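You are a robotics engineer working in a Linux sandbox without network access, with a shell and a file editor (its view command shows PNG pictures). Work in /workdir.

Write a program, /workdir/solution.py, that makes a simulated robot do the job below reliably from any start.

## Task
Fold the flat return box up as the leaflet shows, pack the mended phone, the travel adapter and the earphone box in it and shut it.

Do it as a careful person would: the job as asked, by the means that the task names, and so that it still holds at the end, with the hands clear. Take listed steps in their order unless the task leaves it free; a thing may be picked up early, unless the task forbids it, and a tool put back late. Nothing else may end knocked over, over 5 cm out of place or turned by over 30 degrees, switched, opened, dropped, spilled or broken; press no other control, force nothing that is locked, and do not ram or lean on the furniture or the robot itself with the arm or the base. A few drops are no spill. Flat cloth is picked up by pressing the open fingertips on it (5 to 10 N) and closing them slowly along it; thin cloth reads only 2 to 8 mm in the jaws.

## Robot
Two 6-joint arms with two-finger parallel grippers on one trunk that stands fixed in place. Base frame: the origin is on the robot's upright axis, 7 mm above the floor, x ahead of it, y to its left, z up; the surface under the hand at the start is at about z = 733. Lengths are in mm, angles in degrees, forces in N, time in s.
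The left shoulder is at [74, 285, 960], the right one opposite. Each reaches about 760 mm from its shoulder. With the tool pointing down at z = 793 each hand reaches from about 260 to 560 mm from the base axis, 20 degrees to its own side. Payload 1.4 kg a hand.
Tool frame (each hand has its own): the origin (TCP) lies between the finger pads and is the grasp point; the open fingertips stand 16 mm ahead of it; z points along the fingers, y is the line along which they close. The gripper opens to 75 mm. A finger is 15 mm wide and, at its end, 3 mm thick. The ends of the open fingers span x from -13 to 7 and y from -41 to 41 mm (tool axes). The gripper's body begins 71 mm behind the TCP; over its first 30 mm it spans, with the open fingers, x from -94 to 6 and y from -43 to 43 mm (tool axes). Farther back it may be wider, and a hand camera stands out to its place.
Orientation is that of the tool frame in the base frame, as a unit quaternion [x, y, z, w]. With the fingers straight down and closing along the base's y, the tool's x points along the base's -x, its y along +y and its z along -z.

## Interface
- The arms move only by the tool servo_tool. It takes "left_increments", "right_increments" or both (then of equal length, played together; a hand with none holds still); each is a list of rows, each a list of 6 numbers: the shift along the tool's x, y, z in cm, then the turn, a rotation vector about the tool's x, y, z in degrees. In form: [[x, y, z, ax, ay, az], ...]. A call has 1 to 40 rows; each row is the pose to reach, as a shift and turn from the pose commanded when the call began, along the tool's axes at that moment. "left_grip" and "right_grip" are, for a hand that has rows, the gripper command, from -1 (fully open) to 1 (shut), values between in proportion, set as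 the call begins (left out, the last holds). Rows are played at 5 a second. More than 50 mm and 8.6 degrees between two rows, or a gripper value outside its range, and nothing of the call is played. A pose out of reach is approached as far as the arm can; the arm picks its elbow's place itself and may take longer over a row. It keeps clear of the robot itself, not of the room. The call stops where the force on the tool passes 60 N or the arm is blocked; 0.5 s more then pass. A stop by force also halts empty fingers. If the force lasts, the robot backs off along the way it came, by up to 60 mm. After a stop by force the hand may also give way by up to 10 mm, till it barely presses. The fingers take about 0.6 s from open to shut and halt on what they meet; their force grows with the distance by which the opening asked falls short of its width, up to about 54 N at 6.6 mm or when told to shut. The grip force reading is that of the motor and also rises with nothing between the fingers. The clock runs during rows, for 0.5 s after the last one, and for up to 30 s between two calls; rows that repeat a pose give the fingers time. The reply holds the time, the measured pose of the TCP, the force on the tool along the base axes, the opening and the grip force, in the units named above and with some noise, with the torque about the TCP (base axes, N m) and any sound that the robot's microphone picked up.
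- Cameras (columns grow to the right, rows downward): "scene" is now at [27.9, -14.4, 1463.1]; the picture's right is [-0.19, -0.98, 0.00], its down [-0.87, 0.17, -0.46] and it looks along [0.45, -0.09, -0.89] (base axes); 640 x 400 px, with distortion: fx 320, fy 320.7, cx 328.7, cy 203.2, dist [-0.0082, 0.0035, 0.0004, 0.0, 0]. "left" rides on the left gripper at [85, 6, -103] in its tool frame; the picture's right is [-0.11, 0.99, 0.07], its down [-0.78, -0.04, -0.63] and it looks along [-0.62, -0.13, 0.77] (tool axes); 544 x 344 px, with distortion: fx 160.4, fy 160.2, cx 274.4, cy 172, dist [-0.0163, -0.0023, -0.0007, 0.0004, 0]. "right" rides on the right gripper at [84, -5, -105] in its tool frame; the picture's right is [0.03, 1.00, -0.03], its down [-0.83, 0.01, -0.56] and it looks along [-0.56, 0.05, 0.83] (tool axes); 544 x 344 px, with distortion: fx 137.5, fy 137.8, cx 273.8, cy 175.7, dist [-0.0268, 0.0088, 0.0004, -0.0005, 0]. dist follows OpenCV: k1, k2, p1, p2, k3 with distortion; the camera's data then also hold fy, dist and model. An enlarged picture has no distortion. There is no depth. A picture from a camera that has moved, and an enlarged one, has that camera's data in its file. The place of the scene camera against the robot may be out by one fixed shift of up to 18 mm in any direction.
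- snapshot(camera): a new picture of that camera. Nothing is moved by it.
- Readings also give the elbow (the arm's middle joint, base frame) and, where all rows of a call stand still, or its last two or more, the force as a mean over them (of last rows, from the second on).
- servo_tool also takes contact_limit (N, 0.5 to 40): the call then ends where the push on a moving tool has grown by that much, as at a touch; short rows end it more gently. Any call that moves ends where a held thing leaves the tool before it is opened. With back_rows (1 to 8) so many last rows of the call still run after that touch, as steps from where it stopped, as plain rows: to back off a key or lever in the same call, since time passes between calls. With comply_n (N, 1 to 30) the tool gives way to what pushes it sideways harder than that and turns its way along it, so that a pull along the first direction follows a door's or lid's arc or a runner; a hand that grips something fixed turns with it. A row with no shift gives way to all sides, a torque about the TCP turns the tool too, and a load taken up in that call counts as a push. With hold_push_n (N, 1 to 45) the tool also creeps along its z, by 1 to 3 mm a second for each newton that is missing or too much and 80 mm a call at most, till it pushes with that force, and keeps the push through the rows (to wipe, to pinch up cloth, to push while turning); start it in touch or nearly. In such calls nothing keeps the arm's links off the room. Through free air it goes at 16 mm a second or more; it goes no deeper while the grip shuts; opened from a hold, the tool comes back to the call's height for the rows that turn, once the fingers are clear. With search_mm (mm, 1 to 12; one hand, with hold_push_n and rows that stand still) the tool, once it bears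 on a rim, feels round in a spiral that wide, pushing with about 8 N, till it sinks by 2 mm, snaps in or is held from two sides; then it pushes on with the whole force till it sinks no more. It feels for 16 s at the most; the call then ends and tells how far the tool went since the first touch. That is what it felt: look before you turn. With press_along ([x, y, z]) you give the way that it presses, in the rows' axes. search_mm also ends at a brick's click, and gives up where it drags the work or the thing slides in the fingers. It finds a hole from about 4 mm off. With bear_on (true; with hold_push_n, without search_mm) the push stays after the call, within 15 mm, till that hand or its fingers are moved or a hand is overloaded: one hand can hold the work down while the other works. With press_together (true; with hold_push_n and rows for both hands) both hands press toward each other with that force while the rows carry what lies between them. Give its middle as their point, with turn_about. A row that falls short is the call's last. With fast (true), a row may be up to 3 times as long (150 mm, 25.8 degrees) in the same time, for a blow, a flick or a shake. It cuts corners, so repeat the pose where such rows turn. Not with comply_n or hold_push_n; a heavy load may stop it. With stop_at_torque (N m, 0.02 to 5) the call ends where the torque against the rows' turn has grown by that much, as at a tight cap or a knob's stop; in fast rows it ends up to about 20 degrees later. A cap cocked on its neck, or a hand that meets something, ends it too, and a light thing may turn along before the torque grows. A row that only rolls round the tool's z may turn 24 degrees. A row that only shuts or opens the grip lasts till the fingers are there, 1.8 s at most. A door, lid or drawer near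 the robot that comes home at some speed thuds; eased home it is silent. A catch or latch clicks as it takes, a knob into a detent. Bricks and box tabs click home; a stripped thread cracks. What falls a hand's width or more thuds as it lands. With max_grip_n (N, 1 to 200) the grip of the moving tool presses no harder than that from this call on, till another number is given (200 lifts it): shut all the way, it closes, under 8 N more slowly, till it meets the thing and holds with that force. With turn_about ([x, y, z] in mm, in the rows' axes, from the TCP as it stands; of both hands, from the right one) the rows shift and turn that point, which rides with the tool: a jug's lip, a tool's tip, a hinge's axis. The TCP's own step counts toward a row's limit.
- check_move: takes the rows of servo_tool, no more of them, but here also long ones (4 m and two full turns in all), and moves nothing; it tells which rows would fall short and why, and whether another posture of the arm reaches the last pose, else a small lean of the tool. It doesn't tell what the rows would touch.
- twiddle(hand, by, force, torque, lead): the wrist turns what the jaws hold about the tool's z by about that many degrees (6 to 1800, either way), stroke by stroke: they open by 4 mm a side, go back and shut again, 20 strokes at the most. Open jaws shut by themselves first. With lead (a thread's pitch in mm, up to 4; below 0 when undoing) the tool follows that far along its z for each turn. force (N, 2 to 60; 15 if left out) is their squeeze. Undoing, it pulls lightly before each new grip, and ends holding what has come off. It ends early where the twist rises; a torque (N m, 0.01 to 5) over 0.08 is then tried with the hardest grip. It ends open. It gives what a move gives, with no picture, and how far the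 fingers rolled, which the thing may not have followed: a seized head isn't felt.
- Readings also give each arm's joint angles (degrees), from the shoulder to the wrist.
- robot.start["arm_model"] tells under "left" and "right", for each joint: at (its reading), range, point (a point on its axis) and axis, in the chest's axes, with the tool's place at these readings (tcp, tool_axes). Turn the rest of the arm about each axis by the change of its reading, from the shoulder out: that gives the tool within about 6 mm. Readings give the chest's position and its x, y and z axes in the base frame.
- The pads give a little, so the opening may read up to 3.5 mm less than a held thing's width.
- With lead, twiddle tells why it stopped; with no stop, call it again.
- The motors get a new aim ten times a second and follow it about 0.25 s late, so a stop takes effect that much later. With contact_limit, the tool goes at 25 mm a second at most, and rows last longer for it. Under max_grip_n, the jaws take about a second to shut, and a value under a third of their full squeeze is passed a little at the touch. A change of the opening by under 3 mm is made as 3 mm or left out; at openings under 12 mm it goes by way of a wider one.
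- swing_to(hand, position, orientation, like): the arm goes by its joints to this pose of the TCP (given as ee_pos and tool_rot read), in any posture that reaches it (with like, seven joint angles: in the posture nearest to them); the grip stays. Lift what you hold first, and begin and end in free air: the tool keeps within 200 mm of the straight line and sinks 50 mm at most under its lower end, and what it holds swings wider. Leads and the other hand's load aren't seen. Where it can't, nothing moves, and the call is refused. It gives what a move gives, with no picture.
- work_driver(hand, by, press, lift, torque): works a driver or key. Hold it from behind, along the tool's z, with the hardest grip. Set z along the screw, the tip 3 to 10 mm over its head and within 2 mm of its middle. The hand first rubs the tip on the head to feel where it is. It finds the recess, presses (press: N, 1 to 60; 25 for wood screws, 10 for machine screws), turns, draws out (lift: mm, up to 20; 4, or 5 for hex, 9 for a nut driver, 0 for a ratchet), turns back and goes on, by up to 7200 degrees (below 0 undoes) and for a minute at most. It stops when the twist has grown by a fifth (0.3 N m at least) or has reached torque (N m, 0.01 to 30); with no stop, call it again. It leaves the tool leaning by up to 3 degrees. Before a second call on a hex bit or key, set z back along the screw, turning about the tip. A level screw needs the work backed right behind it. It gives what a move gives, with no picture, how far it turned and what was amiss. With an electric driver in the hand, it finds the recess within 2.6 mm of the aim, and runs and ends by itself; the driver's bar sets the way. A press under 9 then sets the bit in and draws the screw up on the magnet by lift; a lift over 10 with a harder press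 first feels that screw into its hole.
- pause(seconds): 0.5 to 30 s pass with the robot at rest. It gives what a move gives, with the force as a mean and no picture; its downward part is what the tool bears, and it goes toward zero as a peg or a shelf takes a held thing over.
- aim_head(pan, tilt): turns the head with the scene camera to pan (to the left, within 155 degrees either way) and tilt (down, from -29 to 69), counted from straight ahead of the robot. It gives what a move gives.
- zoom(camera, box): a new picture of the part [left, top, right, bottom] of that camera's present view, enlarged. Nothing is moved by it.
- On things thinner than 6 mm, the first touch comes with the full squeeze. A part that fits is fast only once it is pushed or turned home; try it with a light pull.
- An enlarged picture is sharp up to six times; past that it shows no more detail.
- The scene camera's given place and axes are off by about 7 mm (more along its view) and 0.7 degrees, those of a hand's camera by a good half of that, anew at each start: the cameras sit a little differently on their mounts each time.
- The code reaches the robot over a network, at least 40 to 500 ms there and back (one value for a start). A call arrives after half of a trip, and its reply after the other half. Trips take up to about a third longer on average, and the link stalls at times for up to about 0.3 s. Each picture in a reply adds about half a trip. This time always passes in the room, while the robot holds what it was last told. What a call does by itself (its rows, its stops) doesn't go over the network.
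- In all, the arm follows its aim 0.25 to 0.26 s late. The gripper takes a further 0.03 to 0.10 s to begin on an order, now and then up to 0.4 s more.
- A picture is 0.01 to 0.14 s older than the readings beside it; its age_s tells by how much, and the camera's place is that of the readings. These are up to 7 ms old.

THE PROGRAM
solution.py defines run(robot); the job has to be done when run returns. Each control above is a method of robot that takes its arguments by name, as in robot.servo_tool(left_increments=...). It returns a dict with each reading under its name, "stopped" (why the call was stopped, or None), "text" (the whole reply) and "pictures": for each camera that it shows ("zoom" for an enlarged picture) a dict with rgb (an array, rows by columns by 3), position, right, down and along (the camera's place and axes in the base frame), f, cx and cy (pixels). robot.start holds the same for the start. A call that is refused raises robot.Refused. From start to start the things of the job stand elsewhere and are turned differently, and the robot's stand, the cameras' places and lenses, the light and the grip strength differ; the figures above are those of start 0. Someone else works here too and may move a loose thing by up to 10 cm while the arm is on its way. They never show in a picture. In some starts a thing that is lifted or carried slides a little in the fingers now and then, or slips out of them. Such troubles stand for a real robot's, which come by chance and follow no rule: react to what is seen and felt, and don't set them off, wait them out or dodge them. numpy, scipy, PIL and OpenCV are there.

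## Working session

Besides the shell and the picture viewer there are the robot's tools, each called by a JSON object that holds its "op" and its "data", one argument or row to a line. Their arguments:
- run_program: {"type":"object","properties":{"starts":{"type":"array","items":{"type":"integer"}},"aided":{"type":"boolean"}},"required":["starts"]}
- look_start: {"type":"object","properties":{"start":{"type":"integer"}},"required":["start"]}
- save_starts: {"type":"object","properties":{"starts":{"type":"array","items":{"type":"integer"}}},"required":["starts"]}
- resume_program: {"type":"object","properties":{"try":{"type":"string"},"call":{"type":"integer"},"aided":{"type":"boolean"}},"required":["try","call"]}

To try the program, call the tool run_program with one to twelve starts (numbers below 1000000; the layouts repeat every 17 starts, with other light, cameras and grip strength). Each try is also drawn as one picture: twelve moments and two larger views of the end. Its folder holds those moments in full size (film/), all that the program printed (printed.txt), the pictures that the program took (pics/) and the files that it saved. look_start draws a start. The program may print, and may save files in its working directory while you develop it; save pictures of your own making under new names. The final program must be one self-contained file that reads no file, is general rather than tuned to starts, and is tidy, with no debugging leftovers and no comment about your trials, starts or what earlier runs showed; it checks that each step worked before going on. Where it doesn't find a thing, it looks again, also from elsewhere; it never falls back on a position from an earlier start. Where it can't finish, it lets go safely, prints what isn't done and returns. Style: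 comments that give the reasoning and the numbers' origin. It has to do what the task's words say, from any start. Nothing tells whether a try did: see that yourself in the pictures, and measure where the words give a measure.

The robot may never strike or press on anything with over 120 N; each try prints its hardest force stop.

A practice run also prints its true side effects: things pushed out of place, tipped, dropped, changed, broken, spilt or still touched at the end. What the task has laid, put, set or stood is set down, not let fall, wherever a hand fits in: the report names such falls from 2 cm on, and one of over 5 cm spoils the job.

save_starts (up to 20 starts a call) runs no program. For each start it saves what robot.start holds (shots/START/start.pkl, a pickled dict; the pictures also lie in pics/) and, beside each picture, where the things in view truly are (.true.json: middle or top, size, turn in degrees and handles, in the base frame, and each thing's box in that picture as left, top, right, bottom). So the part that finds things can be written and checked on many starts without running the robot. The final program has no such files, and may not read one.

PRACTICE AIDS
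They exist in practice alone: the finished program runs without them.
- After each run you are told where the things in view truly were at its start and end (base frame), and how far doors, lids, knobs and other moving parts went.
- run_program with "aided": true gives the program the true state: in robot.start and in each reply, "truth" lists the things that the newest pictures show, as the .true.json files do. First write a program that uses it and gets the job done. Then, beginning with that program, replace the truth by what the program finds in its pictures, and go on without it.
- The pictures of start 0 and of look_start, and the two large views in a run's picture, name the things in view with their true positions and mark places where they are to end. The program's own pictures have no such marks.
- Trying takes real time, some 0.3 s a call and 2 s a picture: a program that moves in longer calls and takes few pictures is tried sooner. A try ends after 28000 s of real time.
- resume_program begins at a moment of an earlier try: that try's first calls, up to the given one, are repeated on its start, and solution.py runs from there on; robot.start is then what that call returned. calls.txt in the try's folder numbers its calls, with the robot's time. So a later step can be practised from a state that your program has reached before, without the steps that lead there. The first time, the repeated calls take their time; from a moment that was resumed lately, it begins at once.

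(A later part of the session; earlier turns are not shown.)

```bash
cd /workdir && cat src/job.py
```

```text
# ---------------------------------------------------------------- the job
# How far ahead the box stands (mm), and which of its points must be over the table. The hands work between the
# shoulder plate (x = 230) and the end of their reach (630), so the box comes nearer for the work on its lid.
FOR_SIDES, FOR_FRONT, FOR_WINGS, FOR_FLAP, FOR_SHUTTING = (430, -55), (430, -205), (325, -5), (325, -45), (420, -100)
# Where the other hand pins the card meanwhile (x, y, heading, leans), clear of the working hand and the raised panels.
PIN_FOR_SIDES, PIN_FOR_FRONT, PIN_FOR_ROLL = (-22, 32, 180, -7, 20), (-25, -35, 155, 3, 38), (25, 39, 125, 4, 22)
PIN_FOR_WINGS, PIN_FOR_FLAP = (180, 30, 125, -10, 28), (-10, 20, 95, 0, 30)
GRASP_HEIGHT = 8.0   # mm: the fingertips stay above the cables that lie beside the phone
RAISED = 15.0        # mm: a fingertip gets under an edge that stands so high


class Job(Worker):
    """The steps. Each returns whether a look confirmed it, and may be called again."""

    def square_up(self):
        """Lay the blank square to the robot, and calibrate the arms there."""
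        self.find_blank()
        if not self.is_at(self.square_place(), 15, 8, 6):
            self.calibrate(SURVEY_POSES[:3])
            self.lay_square()
            self.find_blank()
        self.calibrate(SURVEY_POSES)
        return self.is_at(self.square_place(), 25, 25, 10)

    def side_up(self, arm):
        name = self.side_of(arm)
        rest, ears = self.angles[name], [name.replace("side", end + " ear") for end in ("front", "back")]
        self.working = {name: (0, 110), **dict.fromkeys(ears, (-60, 10))}
        if self.attempt and self.angles[self.side_of(self.rig.left)] < 5:          # something may have been put beside it
            self.lay_square()
        elif self.attempt and arm is self.rig.right and self.facing > 0:
            self.bring(*FOR_SIDES)
        self.hold(self.rig.other(arm), *PIN_FOR_SIDES)
        if self.rise(name) < RAISED:
            self.pry(arm, (-15, arm.sign * 140.6), (0, -arm.sign), arm.name + " side", 16, 5, (180, 0, 0))
            self.look(None, {name: (0, 25, 70)})          # on a slippery table the card gives way
        self.travel({arm: self.at(attitude(180, 0, 35, arm.sign), (0, arm.sign * 155, 5))}, height=60, grip=0)
        # Angle, part of the width, N toward the crease, N round it. The first two slide along the table. Past 140 degrees
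        # the ears have to give way, which takes 15 N. A crease keeps 0.55 of a bend that lasts 2.5 s.
        steps = np.array([(2, 1.15, 0, -3), (3, 0.88, 3, -3), (25, 0.8, 2.5, 3.5), (45, 0.75, 1, 5), (70, 0.68, 0, 5),
                          (95, 0.65, 0, 5), (115, 0.68, 0.5, 6), (135, 0.72, 1, 7), (155, 0.72, 1.5, 22)])
        if rest > 20:
            steps[:, 2:] *= np.clip((steps[:, :1] - rest) / 40, 0, 1)
        self.fold_up(arm, steps, 2.5 if rest < 70 else 0.5)
        return self.check(arm, {name: 90, **dict.fromkeys(ears, -35)})[name] > 83 - self.attempt

    def ear_in(self, arm, end):
        side, name = arm.name + " side", f"{arm.name} {end} ear"
        self.working = {side: (55, 105), name: (-50, 105)}
        self.bring(*FOR_SIDES)
        self.hold(self.rig.other(arm), *PIN_FOR_SIDES)
        through = self.fold_ear(arm, end)
        if end == "back":
            self.right_side(arm)
        seen = self.check(arm, {name: 82 if through else 20})
        return through and seen[name] > 70 - 3 * self.attempt

    def front_up(self):
        arm, holder = self.rig.arms
        walls = {name: (50, self.angles[name], 95) for name in FOLDS if "side" in name}
        self.working = {"front": (0, 95), "top": (0, 95), "inner": (0, 100)}
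        if "click" not in self.rig.heard:
            self.bring(*FOR_FRONT)
            if self.attempt:          # only a view from the side tells the three folds apart
                self.travel({arm: self.at(attitude(90, 10, 25), (-100, 150, 110))}, height=110, grip=0)
                self.check(arm)
            if self.rise("inner") < RAISED:
                self.hold(holder, *PIN_FOR_FRONT)
                self.pry(arm, (-176, 54), (1, 0), "front", 11, 3, (86, 0, 20), bites=2)
                self.look(arm, {"front": (0, 15, 50), "top": (0, 15, 50)})
                if self.rise("inner") < RAISED:
                    return False
            self.hold(holder, *PIN_FOR_ROLL)
            try:
                self.roll_front(arm)
                self.click_home(arm, holder)
            finally:          # unlatched, the wall springs open and would wedge itself in the jaws
                self.rig.move({arm: arm.stay()}, push={arm: NO_PUSH}, grip={arm: 70}, dwell=4, max_grip_n=200)
            self.let_up(arm, (0, 0, 115 - self.tip(arm)[2]))
            self.say("off", arm)  # DEV
        self.park(arm, holder)
        self.look(None, {**walls, "front": (40, 90, 95), "top": (50, 90, 95), "inner": (40, 90, 100)})
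        if self.angles["front"] < 62:          # it springs back to 52 degrees
            self.rig.heard = ""
            return False
        self.angles.update({"front": 90, "top": 90, "inner": 90, "left front ear": 90, "right front ear": 90})
        # Tabs that only stand on the floor look the same as those in their slots, but they haven't clicked.
        return "click" in self.rig.heard

    def back_up(self):
        arm, holder = self.rig.arms
        self.working = {"rock": (0, 70)}
        if self.angles["rock"] < 10:
            self.bring(*FOR_WINGS)
        self.hold(holder, *PIN_FOR_WINGS)
        self.fold_back(arm)
        return self.check(arm, {"rock": 44})["rock"] > 33

    def wing_in(self, arm):
        name, rock = arm.name + " wing", self.angles["rock"]
        self.working = {name: (0, 105), "rock": (rock - 8, rock + 4)}
        if self.angles[name] < 30:
            self.raise_wing(arm)
            if self.check(arm, {name: 45})[name] < 30:
                return False
        self.hold(self.rig.other(arm), *PIN_FOR_WINGS)
        self.travel({arm: self.at(attitude(180, -12, 35, arm.sign), (198, arm.sign * 138, 18))}, grip=0)
        # Angle, part of the width, N toward the crease, N round it.
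        steps = [(22, 1.0, 0, 0), (45, 0.8, 0.5, 2), (70, 0.75, 0, 4.5), (95, 0.7, 0, 5), (125, 0.72, 1, 6), (152, 0.72, 1.5, 6)]
        # A wing that stays short of 90 degrees may land on the side's rim: it passes it by only 1.3 mm.
        self.fold_up(arm, steps, 4, 198, 87.2, 41, -12)
        return self.check(arm, {name: 93})[name] > 88 - self.attempt

    def flap_in(self):
        arm, holder = self.rig.arms
        self.bring(*FOR_FLAP)
        self.hold(holder, *PIN_FOR_FLAP)
        if self.attempt:
            self.look_at_lid((0, 30, 75))
        self.fold_flap(arm)
        return self.look_at_lid((0, 57, 75))["flap"] > 42

    def look_at_lid(self, flap):
        """The left hand's camera sees the open lid in profile. flap is (least, expected, most)."""
        arm, lid = self.rig.left, self.angles["lid"]
        self.travel({arm: self.at(attitude(90, -14, 25), (150, 170, 130))}, height=max(130, self.tip(arm)[2]), grip=0)
        return self.look(arm, {"rock": (0, 0, 60), "back": (0, 43, 95), "lid": (-15, lid if lid > 12 else 0, 100), "flap": flap})

    def stand_tray(self):
        arm, other = self.rig.arms
        self.release()
        self.park(other)
        self.right_tray(arm)
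        self.angles.update(back=self.angles["back"] + self.angles["rock"], rock=0.0)
        self.let_up(arm, (0, 0, 70))
        angles = self.look_at_lid((-1, 0, 1))
        return angles["rock"] < 8 and angles["back"] > 25

    def pry(self, arm, edge, inward, crease, push, lift, turn, bites=1):
        """Raise a flat panel: a fingertip presses against its cut edge and takes it up by friction.

        The finger's flank overhangs by 15 degrees, so the hand leans back as soon as the edge is off the table. Where it
        can't, a first short bite leaves the edge some millimetres up, so that in the second it cannot roll off the tip.
        """
        rig, holder, push = self.rig, self.rig.other(arm), push + min(self.attempt, 2)
        edge, inward = np.array([*edge, 0.0]), np.array([*inward, 0.0])
        axes = rot(np.cross(inward, EZ), 2.5) @ attitude(*turn, arm.sign)
        corner = TIP + (0, 9.5 * np.sign(axes[:, 1] @ inward), 0)
        pin, brace = holder.push, -HOLD * EZ - self.along(0.6 * push * inward)
        self.travel({arm: self.at(axes, edge - 9 * inward + 25 * EZ)}, height=65, grip=0)
        for bite in range(1, bites + 1):
            rig.move({arm: self.at(axes, edge - 9 * inward - 2 * EZ)}, speed=40, dwell=1)
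            rig.move({arm: shifted(arm.stay(), self.along(2 * inward - EZ)), holder: holder.goal},
                     push={arm: self.along(4 * inward - 8 * EZ), holder: brace})
            # The fingertips may stick on the table; opening them brings one to the edge all the same.
            rig.move({arm: arm.goal}, grip={arm: 14}, dwell=4)
            self.say("open", arm)  # DEV
            if self.tip(arm)[2] > 8:
                raise Failed("something lies beside the card")
            rig.move({arm: shifted(arm.stay(), self.along(inward))}, push={arm: self.along(push * inward - 7 * EZ)}, dwell=1)
            self.say("bear", arm)  # DEV
            if (self.tip(arm) - edge) @ inward > 18:
                raise Failed("the finger has slipped over the card's edge")
            start, (_, point, axis, _) = self.tip(arm) + axes @ (corner - TIP), PANELS[crease]
            for angles in ((0.5, 2, 3.5 if bites > 1 else 6), range(9, 50, 5))[:1 + (bite == bites)]:
                path, forces = [], []
                for angle in angles:
                    fold = turn_about(axis, (*point, 0), angle)
                    lean = rot(np.cross(inward, EZ), min(2 * angle, 12) * (bites == 1))
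                    path.append(self.at(lean @ axes, start + apply(fold, edge) - edge, corner))
                    # The push turns less than the path: it would hold down a short panel that lags behind.
                    fade = np.interp(angle, (6, 20, 55), (1, 1, 0.7) if bite == 1 else (1, 0.6, 0.4))
                    force = fade * push * inward + lift * min(1.0, 0.1 + angle / 22) * EZ
                    forces.append(self.along(rot(axis, angle * (0.5 if bites == 1 else 1)) @ force))
                if FINE:  # DEV
                    for p, f in zip(path[:-1], forces): rig.move({arm: p}, push={arm: f}, speed=40); self.say("fine", arm)  # DEV
                    path, forces = path[-1:], forces[-1:]  # DEV
                rig.move({arm: path}, push={arm: forces}, speed=40)
                self.say("lift", arm)  # DEV
                if angle > 9 or (self.tip(arm) - start) @ inward > 12:          # done, or slipped off
                    # Back along the arc, since the panel follows the finger.
                    self.let_up(arm, -22 * inward + 12 * EZ)
                    rig.move({holder: holder.goal}, push={holder: pin})
                    self.say("let go", arm)  # DEV
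                    return
            rig.move({arm: arm.stay()}, push={arm: NO_PUSH})
            rig.move({arm: shifted(arm.goal, self.along(-4 * inward))}, grip={arm: 0}, dwell=3)
            self.say("bitten", arm)  # DEV

    def fold_ear(self, arm, end):
        s, e = arm.sign, -1 if end == "front" else 1
        side, name = arm.name + " side", f"{arm.name} {end} ear"
        path, forces = [], []
        for angle in (-45, -10, 22, 45, 68, 90) + ((116, 141) if end == "front" else (105, 117)):
            part = np.clip(angle / 90, 0, 1)
            axes = attitude(50, 0, 22 - 12 * part, s) if e < 0 else attitude(180 - 45 * part, -20, 25 - 10 * part, s)
            panel = panel_poses({side: min(self.angles[side], 92) - 3 * part, name: angle})[name]
            # A low push tips the side in least: the ear's corner would else dip into the seams that it passes over.
            path.append(self.at(axes, apply(panel, (e * 106, s * np.interp(angle, (45, 90), (107, 120)), np.interp(angle, (-45, 30), (-34, -5))))))
            forces.append(self.along(panel[:3, 2] * 2.0 * (angle > 0)))
        self.travel({arm: path[0]}, height=80)
        self.rig.move({arm: path[1:]}, push={arm: forces[1:]}, speed=70, dwell=1)
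        self.say("ear", arm)  # DEV
        self.rig.take(self.rig.robot.pause(seconds=5))
        lack = np.linalg.norm(apply(arm.now, TIP) - apply(arm.goal, TIP))
        self.rig.move({arm: path[-3:1:-1]}, push={arm: NO_PUSH}, speed=90)
        self.say("ear free %.0f" % lack, arm)  # DEV
        return lack < 22

    def right_side(self, arm):
        """The ears have pulled the side outward, which lifts their ends above the front wall: push it upright again."""
        path = [self.at(attitude(180, 0, 30, arm.sign), (0, arm.sign * y, 27)) for y in (135, 93, 135)]
        self.travel({arm: path[0]}, height=75)
        self.rig.move({arm: path[1]}, push={arm: self.along((0, -4 * arm.sign, 0))}, speed=50, dwell=10)
        self.say("upright", arm)  # DEV
        self.rig.move({arm: path[2]}, push={arm: NO_PUSH}, speed=40)

    def roll_front(self, arm):
        """Raise the front wall, and push its top and inner wall over and down until the jaws stand astride it.

        Sticky pads don't slide on the card, so the fingertip stays 40 mm from the last crease all the way. Pushed
        nearer to that crease, the inner wall would jam where its tabs have to ride over the floor.
        """
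        rig = self.rig
        # Rows: x and z of the inner fingertip, opening, lean, and for the roll the N inward and downward.
        if self.angles["front"] + self.angles["top"] + self.angles["inner"] < 90:
            self.travel({arm: self.on_front(arm, -190, 6, 0, -5)}, height=self.rise("inner") + 25, grip=0)
            path = [(-172, 4, 0, -10), (-155, 30, 0, -16), (-128, 60, 0, -20), (-100, 82, 0, -20)]
            over = [(-85, 89, 30, -20, 2, 0), (-69, 94, 64, -20, 3, 0), (-47, 89, 64, -18, 4, 2), (-31, 77, 64, -16, 3, 4.5),
                    (-26, 56, 62, -10, 1, 5.5), (-27, 45, 50, -7, 1, 5.5)]
        else:          # folded before and sprung half way back: the outer finger raises it
            self.travel({arm: self.on_front(arm, -44, 45, 72, -14)}, height=110, grip=72)
            path = [(-30, 52, 72, -16), (-12, 64, 72, -24)]
            over = [(-28, 58, 50, -24, 6, 0), (-28, 45, 47, -14, 5, 3)]
        rig.move({arm: [self.on_front(arm, *p) for p in path]}, push={arm: self.along((3, 0, 0))}, speed=60)
        self.say("front up", arm)  # DEV
        self.angles.update(front=52, top=56, inner=50)          # where it springs back to
        for *place, inward, down in over + [(-32, 34, 43, -5, 2, 6), (-44, 22, 31, -3, 2, 7), (-48, 16, 26, -2, 2, 20)]:
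            rig.move({arm: self.on_front(arm, *place)}, push={arm: self.along((inward, 0, -down))}, grip={arm: place[2]}, speed=45)
            self.say("roll", arm)  # DEV

    def fold_flap(self, arm):
< truncated lines 245-431 >
        """Hover, look whether the item is still there, and take it."""
        arm, grasp, pitch = self.choose_grasp(item, place)
        self.travel({arm: shifted(grasp, 70 * EZ)}, height=0, grip=item.size[1] + 18)
        match, seen = self.hand_sight(arm).find_item(item, place[2, 3], around(place, 30))
        self.spotted("hand", item, match, seen)  # DEV
        # The item's body may hide its pins from this camera.
        seen = min((seen, seen @ flat_pose(0, 0, 0, 180)), key=lambda way: gap(place, way)[1])
        if match < 1.1 or max(gap(place, seen)) > 18:
            raise Failed(f"the {item.name} is no longer where it was seen")
        grasp = seen @ inv(place) @ grasp
        self.rig.move({arm: shifted(grasp, 22 * EZ)}, speed=60, dwell=1)
        self.rig.settle(arm, 2.5)
        self.rig.move({arm: grasp}, speed=35, dwell=1)
        self.rig.settle(arm)
        self.say("at item", arm)  # DEV
        self.rig.move({arm: arm.goal}, grip={arm: 0}, dwell=6, max_grip_n=item.squeeze)
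        self.say("grip", arm)  # DEV
        return arm, pitch, seen

    def pack(self, item, slot):
        self.bring(*FOR_SHUTTING)
        self.release()
        self.park(*self.rig.arms)
        self.look()
        done, place = self.packed(item) if self.attempt else (False, None)
        if done:
            return True
        arm, pitch, place = self.pick(item, self.find(item) if place is None else place)
        # How far from the item's middle, pins included, the fingers have taken it, counted toward the camera.
        grasp = inv(place) @ arm.now
        along = (apply(grasp, TIP)[0] - item.pins / 2) * np.sign(grasp[0, 0])
        self.rig.carrying = True
        try:
            self.carry(arm, item, flat_pose(*slot, CARD, arm.sign * 90) @ tip_at(attitude(0, np.clip(pitch, 12, 22)), (along, 0, GRASP_HEIGHT)))
        finally:
            self.put_down(arm)
        self.park(arm)
        self.look()
        return self.packed(item)[0]

    def put_down(self, arm):
        """Lower what the hand holds until something bears it, open a little and draw the fingers out."""
        self.rig.carrying = False
        self.rig.take(self.robot.pause(seconds=0.5))
        if arm.width > 10:
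            self.rig.move({arm: shifted(arm.goal, (GRASP_HEIGHT - 3 - self.tip(arm)[2]) * EZ)}, speed=35, dwell=1)
        self.say("down", arm)  # DEV
        self.rig.move({arm: arm.stay()}, grip={arm: arm.width + 7}, dwell=4, max_grip_n=200)
        self.let_up(arm, (0, 0, 80 - self.tip(arm)[2]))
        self.say("out", arm)  # DEV

    def steps(self):
        """In the leaflet's order."""
        left, right = self.rig.arms
        ears = [(f"folding the {arm.name} {end} ear in", self.ear_in, arm, end) for arm in (right, left) for end in ("front", "back")]
        return [("laying the flat box square", self.square_up),
                ("folding the left side up", self.side_up, left),
                ("folding the right side up", self.side_up, right),
                *ears,
                ("rolling the front wall over", self.front_up),
                ("folding the back wall up", self.back_up),
                ("folding the left wing in", self.wing_in, left),
                ("folding the right wing in", self.wing_in, right),
                ("standing the box on its floor", self.stand_tray),
                ("folding the flap in", self.flap_in),
                ("packing the phone", self.pack, PHONE, (38, 8)),
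                ("packing the travel adapter", self.pack, ADAPTER, (-19, 36)),
                ("packing the earphone box", self.pack, EARPHONES, (-19, -42)),
                ("shutting the lid", self.shut)]

    def persist(self, step, *details):
        """Try a step until a look confirms it. Returns what went wrong last, or None."""
        self.working = {}
        for self.attempt in range(6):
            try:
                if step(*details):
                    return None
                trouble = "it did not hold"
            except (Failed, self.robot.Refused) as error:
                trouble = str(error)
                self.trouble()  # DEV
                with suppress(Failed, self.robot.Refused):
                    self.back_off()
                    self.park(*self.rig.arms)
                    if self.table:
                        self.check()
                        self.survey()
            self.robot.note("AGAIN", step.__name__, trouble)  # DEV
            if self.attempt + 1 >= TRIES: break  # DEV
        return trouble

    def shove(self, to, down):
        """Move the blank between two fingertips at its side edges: from above, they may grip it less than the table does.

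        They bear on the table with down (N): sticky ones follow best without, slippery ones may need it to keep the edges.
        """
        rig, arms = self.rig, self.rig.arms

        def beside(arm, x, y=155, z=0):
            return self.at(attitude(180, 0, 3, arm.sign), (x, arm.sign * y, z))

        def merit(x):
            return min(min(30, self.table.room(beside(arm, x)[:3, 3])) * self.can_reach(arm, beside(arm, x)) for arm in arms) - abs(x) / 20
        x, before = max(range(-80, 81, 20), key=merit), self.box
        self.travel({arm: beside(arm, x, z=40) for arm in arms}, height=40)
        self.look()
        if self.is_at(before, 8, 8, 4):
            rig.move({arm: beside(arm, x, z=-6) for arm in arms}, speed=45, dwell=1)
            squeeze = {arm: self.along((0, -9.0 * arm.sign, 0)) for arm in arms}
            rig.move({arm: [arm.stay(), beside(arm, x, 143, self.tip(arm)[2])] for arm in arms},
                     push={arm: [-5 * EZ, squeeze[arm] - 3.5 * EZ] for arm in arms}, speed=25, dwell=1)
            self.say("squeeze", arms[0]); self.say("squeeze", arms[1])  # DEV
            motion = [blend(self.box, to, s) @ inv(self.box) for s in np.linspace(0.1, 1, 10)]
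            rig.move({arm: [m @ arm.goal for m in motion] for arm in arms},
                     push={arm: [m[:3, :3] @ squeeze[arm] - down * EZ for m in motion] for arm in arms}, speed=45, dwell=1)
            self.box = to
            rig.insist(arms, dict.fromkeys(arms, NO_PUSH), (1, 1, 0))
            self.say("shoved", arms[0]); self.say("shoved", arms[1])  # DEV
            rig.move({arm: [shifted(arm.stay(), self.along((0, y * arm.sign, z))) for y, z in ((0, 0), (8, 8), (12, 45))] for arm in arms},
                     push=dict.fromkeys(arms, NO_PUSH), speed=60)
            self.look()

    def fold_up(self, arm, steps, seconds, x=0.0, crease=HALF_Y, width=WALL, pitch=0):
        """With the fingertips behind a side or wing, press it far over for a while, since it springs half way back."""
        s = arm.sign

        def place(angle, radius=0.65):
            axes = attitude(180, pitch, np.clip(65 - 0.3 * angle, 20, 35), s)
            return self.at(axes, self.on_side(arm, angle, radius * width, 3, x, crease))
        forces = [self.along(rot(EX, s * a) @ (0, -s * inward, turning)) for a, _, inward, turning in steps]
        self.rig.move({arm: [place(a, r) for a, r, _, _ in steps]}, push={arm: forces}, speed=45)
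        self.say("up", arm)  # DEV
        self.rig.take(self.robot.pause(seconds=seconds))
        self.say("folded", arm)  # DEV
        if self.tip(arm)[2] < 5:
            raise Failed("the finger has slipped off the card")
        self.rig.move({arm: [place(120), place(85), place(50, 0.8), place(35, 1.35)]}, push={arm: NO_PUSH}, speed=70)
        self.say("free", arm)  # DEV

    def astride(self, arm, back, lid, reach, lean, width=72.0):
        """The pose with the open jaws over the flap's crease and the far fingertip so far past it, outside the lid."""
        s = arm.sign
        crease = apply(panel_poses({"back": back, "lid": lid})["lid"], (253.5, s * 22, CARD / 2))
        touch = crease + rot(-EY, max(back + lid, 90 - lean)) @ (-reach, 0, -CARD / 2)
        return self.at(rot(EY, lean) @ attitude(90, 0, np.interp(back + lid, (100, 135), (31, 41)), s), touch, (6, s * width / 2, 16))

    def on_front(self, arm, x, z, width, lean):
        """The pose with the jaws across the front wall, and the fingertip on the box's inner side at x, z."""
        return self.at(rot(EY, lean) @ attitude(90, 0, 25, arm.sign), (x, arm.sign * 55, z), (0, arm.sign * width / 2, 16))

    def click_home(self, arm, presser):
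        """The jaws squeeze the double wall, which brings the tabs over their slots, and the other hand presses on its top."""
        rig, axes = self.rig, attitude(180, 0, 22, presser.sign)
        for turn, force in enumerate((34, 38, 42)):
            # Leaning outward, the inner finger lifts the tabs over the floor. The closed wall is 9.7 mm thick.
            for _ in range(5):
                rig.move({arm: [self.on_front(arm, -63, 16, 9, lean) for lean in (3, 3, -5, -5, -5, 1 + turn, 1 + turn)]},
                         push={arm: self.along((1, 0, -2))}, grip={arm: 0}, dwell=1, max_grip_n=200)
                self.say("squeeze", arm)  # DEV
                if DRY: arm.width = 8  # DEV
                if arm.width < 9.7:
                    break
            if not 5 < arm.width < 11:
                raise Failed("the front wall has not closed between the jaws")
            if not turn:
                self.release()
                x = self.tip(arm)[0] + 4          # the box has followed the jaws; the pressing finger gives way to the front
                self.travel({presser: self.at(axes, (x, presser.sign * 50, 68))}, height=80)
                rig.move({presser: self.at(axes, (x, presser.sign * 50, 52))}, speed=35)
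            rig.move({presser: presser.goal}, push={presser: -force * EZ}, dwell=1)
            self.say("press", presser)  # DEV
            if self.tip(presser)[2] < 33:
                raise Failed("the finger has slipped off the front wall")
            # Sticky pads hold the inner wall up until they open.
            rig.move({arm: arm.stay()}, push={arm: NO_PUSH}, grip={arm: 16}, dwell=4)
            self.say("loose", arm)  # DEV
            if "click" in rig.heard:
                break
            rig.move({presser: presser.goal}, push={presser: -8 * EZ}, dwell=1)
        self.let_up(presser, (0, 0, 25))
        self.say("pressed", presser)  # DEV

    def raise_wing(self, arm):
        """One hand tips the tray back, so that the lid hovers. The other takes the wing in its jaws and bends it up."""
        rig, s, helper, rock = self.rig, arm.sign, self.rig.other(arm), self.angles["rock"]
        name = arm.name + " wing"

        def hook(angle, away=0.0):
            rim = apply(panel_poses({"rock": angle})["floor"], (-63, -s * 30, 51))
            return self.at(attitude(95, 0, 28, -s), rim + (9 + away, 0, -18))

        def jaws(hover, angle, away=0.0):
            grasp = tip_at(rot(EX, -s * 90) @ attitude(180, -12), (200, s * 104, CARD / 2))
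            return shifted(self.box @ panel_poses({"back": hover, name: angle})[name] @ grasp, self.along((0, s * away, 0)))
        self.release()
        # Slippery jaws would squeeze the card out if it lay more than 38 degrees askew in them.
        self.travel({helper: hook(rock, 20), arm: jaws(4.5, 34, 32)}, height=110, grip={helper: 0, arm: 36})
        rig.move({helper: [hook(rock), hook(max(rock - 12, 29))]}, speed=30, dwell=1)          # it would topple at 26 degrees
        self.say("tipped", helper)  # DEV
        rig.settle(arm, 2.5)
        rig.move({arm: jaws(4.5, 34)}, speed=30, dwell=1)
        self.say("under", arm)  # DEV
        rig.move({helper: hook(rock, 20)}, speed=60)
        rig.move({arm: arm.goal}, grip={arm: 0}, dwell=5)
        self.say("pinch", arm)  # DEV
        self.park(helper)
        rig.move({arm: [jaws(0, angle) for angle in (50, 70, 90, 105)]}, push={arm: -2 * EZ}, dwell=4)
        self.say("bent", arm)  # DEV
        rig.move({arm: jaws(0, 60)}, push={arm: NO_PUSH})
        rig.move({arm: arm.goal}, grip={arm: 24}, dwell=3)
        self.let_up(arm, (0, s * 30, 45))

    def carry(self, arm, item, target):
        """Take an item to just over its target (box frame): low, in case it slips out, and round the raised lid."""
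        def go(stage):
            if abs(arm.width - item.size[1]) > 9:
                raise Failed(f"the {item.name} is not in the fingers")
            self.travel({arm: stage}, height=apply(stage, TIP)[2] - self.box[2, 3])
            self.say("carry", arm)  # DEV
        go(shifted(arm.goal, 35 * EZ))
        x, y, _ = self.tip(arm)
        if x > 40 and max(x, abs(y)) > HALF_Y:
            wide = np.sign(y) * max(abs(y), 195)
            go(shifted(arm.goal, self.along((0, wide - y, 10))))
            go(self.box @ shifted(target, (-10, wide - apply(target, TIP)[1], 55)))
        before = self.box
        go(shifted(before @ target, 65 * EZ))
        self.look()
        if self.is_at(before, 6, 6, 3):          # the look without the hand in the way was the better one
            self.box = before
        go(shifted(self.box @ target, 65 * EZ))
        self.rig.settle(arm)
        self.rig.move({arm: shifted(self.box @ target, 10 * EZ)}, speed=50, dwell=1)
        self.rig.settle(arm, 2.5)
        self.say("low", arm)  # DEV

    def square_place(self):
        return self.table.station(*FOR_SIDES, 0 if self.facing > 0 else 180)

    def lay_square(self):
        to = self.square_place()
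        for down in (0, 0, 4, 0):
            if not self.is_at(to, 12, 8, 5):
                self.release()
                self.shove(to, down)

    def bend_flap(self, arm):
        """The far finger slides along the lid toward its hinge, so that the near one bends the flap in.

        It takes 98 degrees to pass inside the front wall; over 125 would spoil the flap's spring, which keeps the lid shut.
        The near fingertip stays 26 mm under the lid: any deeper, the flap's edge would jam on its pad like a strut.
        """
        rig, lean, reach = self.rig, -1, 28
        rig.move({arm: self.astride(arm, 88, 65, reach, lean, 56)}, push={arm: -1.5 * EZ}, grip={arm: 56}, speed=35, dwell=1)
        for turn in range(12):
            angles = self.look(arm, {"back": (75, 88, 92), "lid": (40, 66, 95), "flap": (45, self.angles["flap"], 130)})
            lid = self.box @ panel_poses(angles)["lid"]
            beyond, _, depth = apply(inv(lid) @ arm.now, (6, -arm.sign * arm.width / 2, 16)) - (253.5, 0, 0)
            self.say("bend " + I(apply(inv(self.box) @ arm.goal, TIP)) + " near " + I((beyond, depth)) + " p " + I(arm.push), arm)  # DEV
            if beyond < -4.5:
                return
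            if beyond > 8:          # not yet on the flap; a degree of lean is a millimetre of depth
                lean += np.clip(depth - 26, -4, 4)
            step = np.clip((beyond + 7) / 2.5, 3.5, 10)
            reach += step
            rig.follow(arm, self.astride(arm, 88, 65, reach, lean, 56), self.along((0.1, 0, -0.06)) * step * (beyond < 15))
        raise Failed("the flap has not bent in")
```

```bash
cd /workdir && sed -n 244,432p src/job.py
```

```text
    def fold_flap(self, arm):
        """Draw the lid up with the far finger, take the flap in the jaws and tip it toward the tray while the lid goes down."""
        rig, s = self.rig, arm.sign

        def flap(slope, fold):
            return self.box @ panel_poses({"back": slope, "flap": fold})["flap"]

        def hook(slope, away=0.0):
            end = apply(inv(self.box) @ flap(slope, self.angles["flap"]), (293.5, s * 25, 0))
            return self.at(attitude(90, -8, 25, s), end + away * EX, (0, s * 32, -4))
        slope = self.angles["back"] + 0.75 * self.angles["lid"]
        self.travel({arm: hook(slope, 14)}, height=self.rise("flap") + 35, grip=64)
        self.say("behind flap", arm)  # DEV
        slopes = np.linspace(slope, 68, 5)
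        rig.move({arm: [hook(a, -2) for a in slopes]}, push={arm: [self.along(rot(-EY, a) @ (-3, 0, 1)) for a in slopes]}, speed=50, dwell=1)
        self.say("lid up", arm)  # DEV
        if DRY: self.angles.update(back=75, flap=23)  # DEV
        held = inv(flap(75, 23)) @ self.at(attitude(90, -8, 25, s), apply(inv(self.box) @ flap(75, 23), (263, s * 17, CARD / 2)))
        rig.move({arm: flap(75, 23) @ held}, push={arm: NO_PUSH}, grip={arm: 30}, speed=30, dwell=2)
        rig.move({arm: arm.goal}, grip={arm: 0}, dwell=5, max_grip_n=30)
        self.say("pinch", arm)  # DEV
        # A slight pull keeps the crease between back wall and lid straight.
        bends = [(68, 36), (60, 50), (52, 66), (44, 82), (38, 96), (34, 108)]
        rig.move({arm: [flap(*b) @ held for b in bends]}, push={arm: [self.along(rot(-EY, b[0]) @ (3, 0, -1)) for b in bends]}, speed=60, dwell=10)
        self.say("flap", arm)  # DEV
        if DRY: self.angles.update(back=43, flap=55)  # DEV
        rig.move({arm: [flap(*b) @ held for b in ((40, 85), (44, 60))]}, push={arm: NO_PUSH}, speed=60)
        rig.move({arm: arm.goal}, grip={arm: 40}, dwell=3, max_grip_n=200)
        self.let_up(arm, (-8, 10, 65))
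        self.say("flap free", arm)  # DEV

    def swing_lid(self, arm, start, end):
        """Draw the lid from one slope to another. The back wall's crease is worked already, so it gives way first."""
        path, forces = [], []
        for slope in np.linspace(start, end, 11)[1:]:
            back = min(90, slope - self.angles["lid"] - np.interp(slope, (45, 100), (0, 12)))
            reach, lean = np.interp(slope, (75, 110), (14, 28)), np.interp(slope, (45, 80, 110, 135, 152), (-10, -16, -12, 6, 22))
            path.append(self.astride(arm, back, slope - back, reach, lean))
            forces.append(self.along((-1.6, 0, np.interp(slope, (45, 100), (0, -1.5)))))          # down, or the box tips
        self.rig.move({arm: path}, push={arm: forces}, speed=50, dwell=1)
        self.say("swing", arm)  # DEV

    def plant(self, arm, x, y, heading, lean):
        """Stand the shut fingers on the table against a wall of the box, as a stop for it."""
        axes = attitude(heading, lean, 37, arm.sign)
        self.travel({arm: self.at(axes, (x + 10 * np.sign(x), y, 14))}, height=75, grip=0)
        self.rig.move({arm: self.at(axes, (x, y, 12))}, speed=35, dwell=1)
        self.rig.settle(arm, 2.5)
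        self.rig.move({arm: self.at(axes, (x, y, 0))}, speed=35, dwell=1)
        self.rig.move({arm: arm.stay()}, push={arm: -12 * EZ}, dwell=1)
        self.say("stop", arm)  # DEV

    def shut(self):
        """The left hand works the lid. The right one is a stop, first before the box and then behind its back wall."""
        rig, (arm, stop) = self.rig, self.rig.arms
        self.working = {"rock": (0, 60), "back": (0, 95), "lid": (-15, 100), "flap": (0, 110)}
        self.bring(*FOR_SHUTTING)
        self.park(stop)
        angles = self.look_at_lid((52 - 8 * self.attempt, 57, 62 + 8 * self.attempt))
        self.plant(stop, -81, -5, 45, -15)
        back, lid = angles["back"], angles["lid"]
        self.travel({arm: shifted(self.astride(arm, back, lid, 14, -10), self.along(14 * EX))}, height=self.rise("flap") + 25, grip=72)
        self.say("astride", arm)  # DEV
        self.swing_lid(arm, back + lid, 152)
        self.let_up(stop, (-12, -40, 8))
        axes = attitude(90, 0, 35, stop.sign)
        rig.move({stop: [self.at(axes, p) for p in ((-95, -150, 40), (20, -170, 75))]})
        angles = self.look(stop, {"back": (30, 90, 100), "lid": (0, 60, 85), "flap": (40, 58, 100)})
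        if angles["back"] + angles["lid"] < 140:
            raise Failed("the lid has not followed the finger")
        rig.move({stop: [self.at(axes, p) for p in ((110, -150, 75), (110, -40, 75))]})
        self.plant(stop, 80, 25, 100, 16)          # in line with the other hand, or the box would turn
        self.bend_flap(arm)
        self.tuck(arm)
        self.press_home(arm)
        self.let_up(stop, (15, -60, 15))
        self.park(stop)
        self.travel({arm: self.at(attitude(110, -10, 35), (-30, 130, 60))})
        angles = self.look(arm, {"back": (30, 88, 95), "lid": (20, 93, 100), "flap": (30, 86, 100)})
        return angles["back"] + angles["lid"] > 172

    def press_home(self, arm):
        """The near finger lets go of the flap and leaves over the front wall, while the far one presses the lid down flush."""
        for lid, lean, width in ((80, -9, 56), (84, 0, 72)):
            self.rig.move({arm: self.astride(arm, 88, lid, 50, lean, width)}, push={arm: -2.5 * EZ}, grip={arm: width}, speed=30, dwell=1)
            if DRY: self.angles.update(lid=lid, flap=90)  # DEV
            self.say("home", arm)  # DEV
        for lid in (88, 94, 94):
            self.rig.follow(arm, self.astride(arm, 88, lid, 50, 0))
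            self.say("home p " + I(arm.push), arm)  # DEV
        self.rig.take(self.robot.pause(seconds=15))          # the lid's crease loses some of its spring
        self.say("pressed", arm)  # DEV
        self.let_up(arm, (0, 30 * arm.sign, 60))
        self.say("free", arm)  # DEV

    def fold_back(self, arm):
        """Fold the back wall's crease with the lid pinned flat: the stiff tray is the lever."""
        s, rock = arm.sign, self.angles["rock"]

        def place(angle, away=0.0):
            floor = panel_poses({"rock": angle})["floor"]
            return self.at(attitude(90, -8, 35, s), apply(floor, (-75 - away, s * 45, 36)))
        self.travel({arm: place(rock, 14)}, height=self.rise("top") + 23, grip=0)
        self.rig.move({arm: place(rock, -1)}, push={arm: self.along(rot(EY, rock) @ (6, 0, 0))}, speed=35, dwell=1)
        self.say("at front", arm)  # DEV
        angles = np.linspace(rock + 8, 88, 9)
        self.rig.move({arm: [place(a) for a in angles]}, push={arm: [self.along(rot(EY, a) @ (8, 0, 0)) for a in angles]}, speed=55)
        if DRY: self.angles.update(rock=88); self.rig.move({arm: arm.goal})  # DEV
        self.say("rock", arm)  # DEV
        self.rig.take(self.rig.robot.pause(seconds=10))
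        self.rig.move({arm: [place(70), place(55)]}, push={arm: [self.along(rot(EY, a) @ (5, 0, -1)) for a in (70, 55)]}, speed=60)
        if DRY: self.angles.update(rock=44)  # DEV
        self.let_up(arm, (-20, 0, 30))
        self.travel({arm: self.at(attitude(120, 0, 20, s), (40, s * 190, 140))})
        self.say("rocked", arm)  # DEV

    def right_tray(self, arm):
        """Press the tipped tray down on the table, which swings the lid up."""
        s, rock = arm.sign, self.angles["rock"]

        def place(angle, off=0.0):
            return self.at(attitude(100, 5 + angle / 4, 28, s), apply(panel_poses({"rock": angle})["floor"], (22, s * 5, CARD + off)))
        self.travel({arm: place(rock, 85)}, height=100, grip=0)
        self.rig.move({arm: [place(a) for a in np.linspace(rock, 0, 5)] + [place(0, -3)]}, speed=50)
        self.say("righted", arm)  # DEV

    def tuck(self, arm):
        """The hand turns down with the lid, in small steps, since the near finger must not get caught inside the wall."""
        if SPOIL and not self.attempt: raise Failed("test")  # DEV
        step = self.box @ turn_about(-EY, (HALF_X + 3, 0, 51), 2) @ inv(self.box)
        while apply(inv(self.box) @ arm.now, (6, -arm.sign * arm.width / 2, 16))[2] > 58:
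            if arm.push[2] < -11:          # any more would flatten it
                raise Failed("the flap has met the front wall")
            self.rig.follow(arm, step @ arm.goal)
            self.say("in " + I(apply(inv(self.box) @ arm.goal, TIP)) + " p " + I(arm.push), arm)  # DEV
        if self.look(arm, {"back": (80, 88, 92), "lid": (60, 84, 95), "flap": (45, 105, 130)})["flap"] < 80:
            raise Failed("the flap has not gone in")

    def packed(self, item):
        """Whether the item lies in the tray, clear of the lid's wings and flap; also its pose, if it is in there."""
        inner = np.abs(apply(inv(self.box), PLAN)[..., :2]) < (HALF_X, HALF_Y)
        match, place = self.zoom(self.box[:3, 3], 130).find_item(item, self.box[2, 3] + CARD, inner.all(-1))
        self.spotted("in box", item, match, place)  # DEV
        if match < 1.15:
            return False, None
        x, y, _ = apply(inv(self.box) @ place, [(a, b * item.size[1] / 2, 0) for a in (-item.size[0] / 2, item.size[0] / 2 + item.pins) for b in (-1, 1)]).T
        return -55 < x.min() and x.max() < 74 and np.abs(y).max() < 85, place

    def find(self, item):
        """Search the table for an item: in three enlarged pictures, and then from above with each hand."""
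        z, where = self.box[2, 3], (self.table.top > 0) & ~around(self.box, 90)
        enough = item.match - 0.05 * self.attempt
        sights = [self.zoom((500, y, z), 290) for y in (260, 0, -260)]
        match, place = max((s.find_item(item, z, where) for s in sights), key=lambda m: m[0])
        self.spotted("scene", item, match, place)  # DEV
        for arm in self.rig.arms:
            if match < enough:
                self.travel({arm: tip_at(attitude(180, -10, 0, arm.sign), (450, arm.sign * 230, z + 150))})
                match, place = self.hand_sight(arm).find_item(item, z, where)
                self.park(arm)
        if match < enough:
            raise Failed(f"the {item.name} is not to be seen")
        match, closer = self.zoom(place[:3, 3], 110).find_item(item, z, around(place, 25))
        self.spotted("closer", item, match, closer)  # DEV
        return closer if match > 1.4 else place

    def choose_grasp(self, item, place):
        """The arm, the pose of its fingers across the item's width, and how far the hand leans toward its camera.

        About 15 degrees of that lean will keep the fingers' backs off the tray's side; more, or a roll, extends the reach.
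        """
        def has_room(grasp):
            parts = apply(grasp, [(90, 0, -122), (-95, 40, -60), (-95, -40, -60), (0, 45, -60), (0, -45, -60)])
            x, y, z = apply(inv(self.box), parts).T
            on_box = (np.abs(y) < 105) & (np.abs(x - 75) < 165) & (z < np.interp(x, (70, 190), (65, 180)))
            return not on_box.any() and self.table.between_ends(parts)

        arms = sorted(self.rig.arms, key=lambda arm: -arm.sign * place[1, 3])
        leans = sorted(product(range(-20, 40, 7), range(-30, 31, 6)), key=lambda a: abs(a[0] - 16) + 2 * abs(a[1]))
        for arm, (pitch, roll) in product(arms, leans):
            for turned in sorted((place, place @ flat_pose(0, 0, 0, 180)), key=lambda t: t[0, 0] - arm.sign * t[1, 0]):
                grasp = turned @ tip_at(rot(EX, roll) @ attitude(0, pitch), (-4, 0, GRASP_HEIGHT))
                q = arm.solve(grasp)
                if q is not None and q[2] > 42 and all(self.can_reach(arm, shifted(grasp, h * EZ)) for h in (0, 70)) and has_room(grasp):
                    return arm, grasp, pitch
        raise Failed(f"the {item.name} is out of reach")

    def pick(self, item, place):
        """Hover, look whether the item is still there, and take it."""
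```

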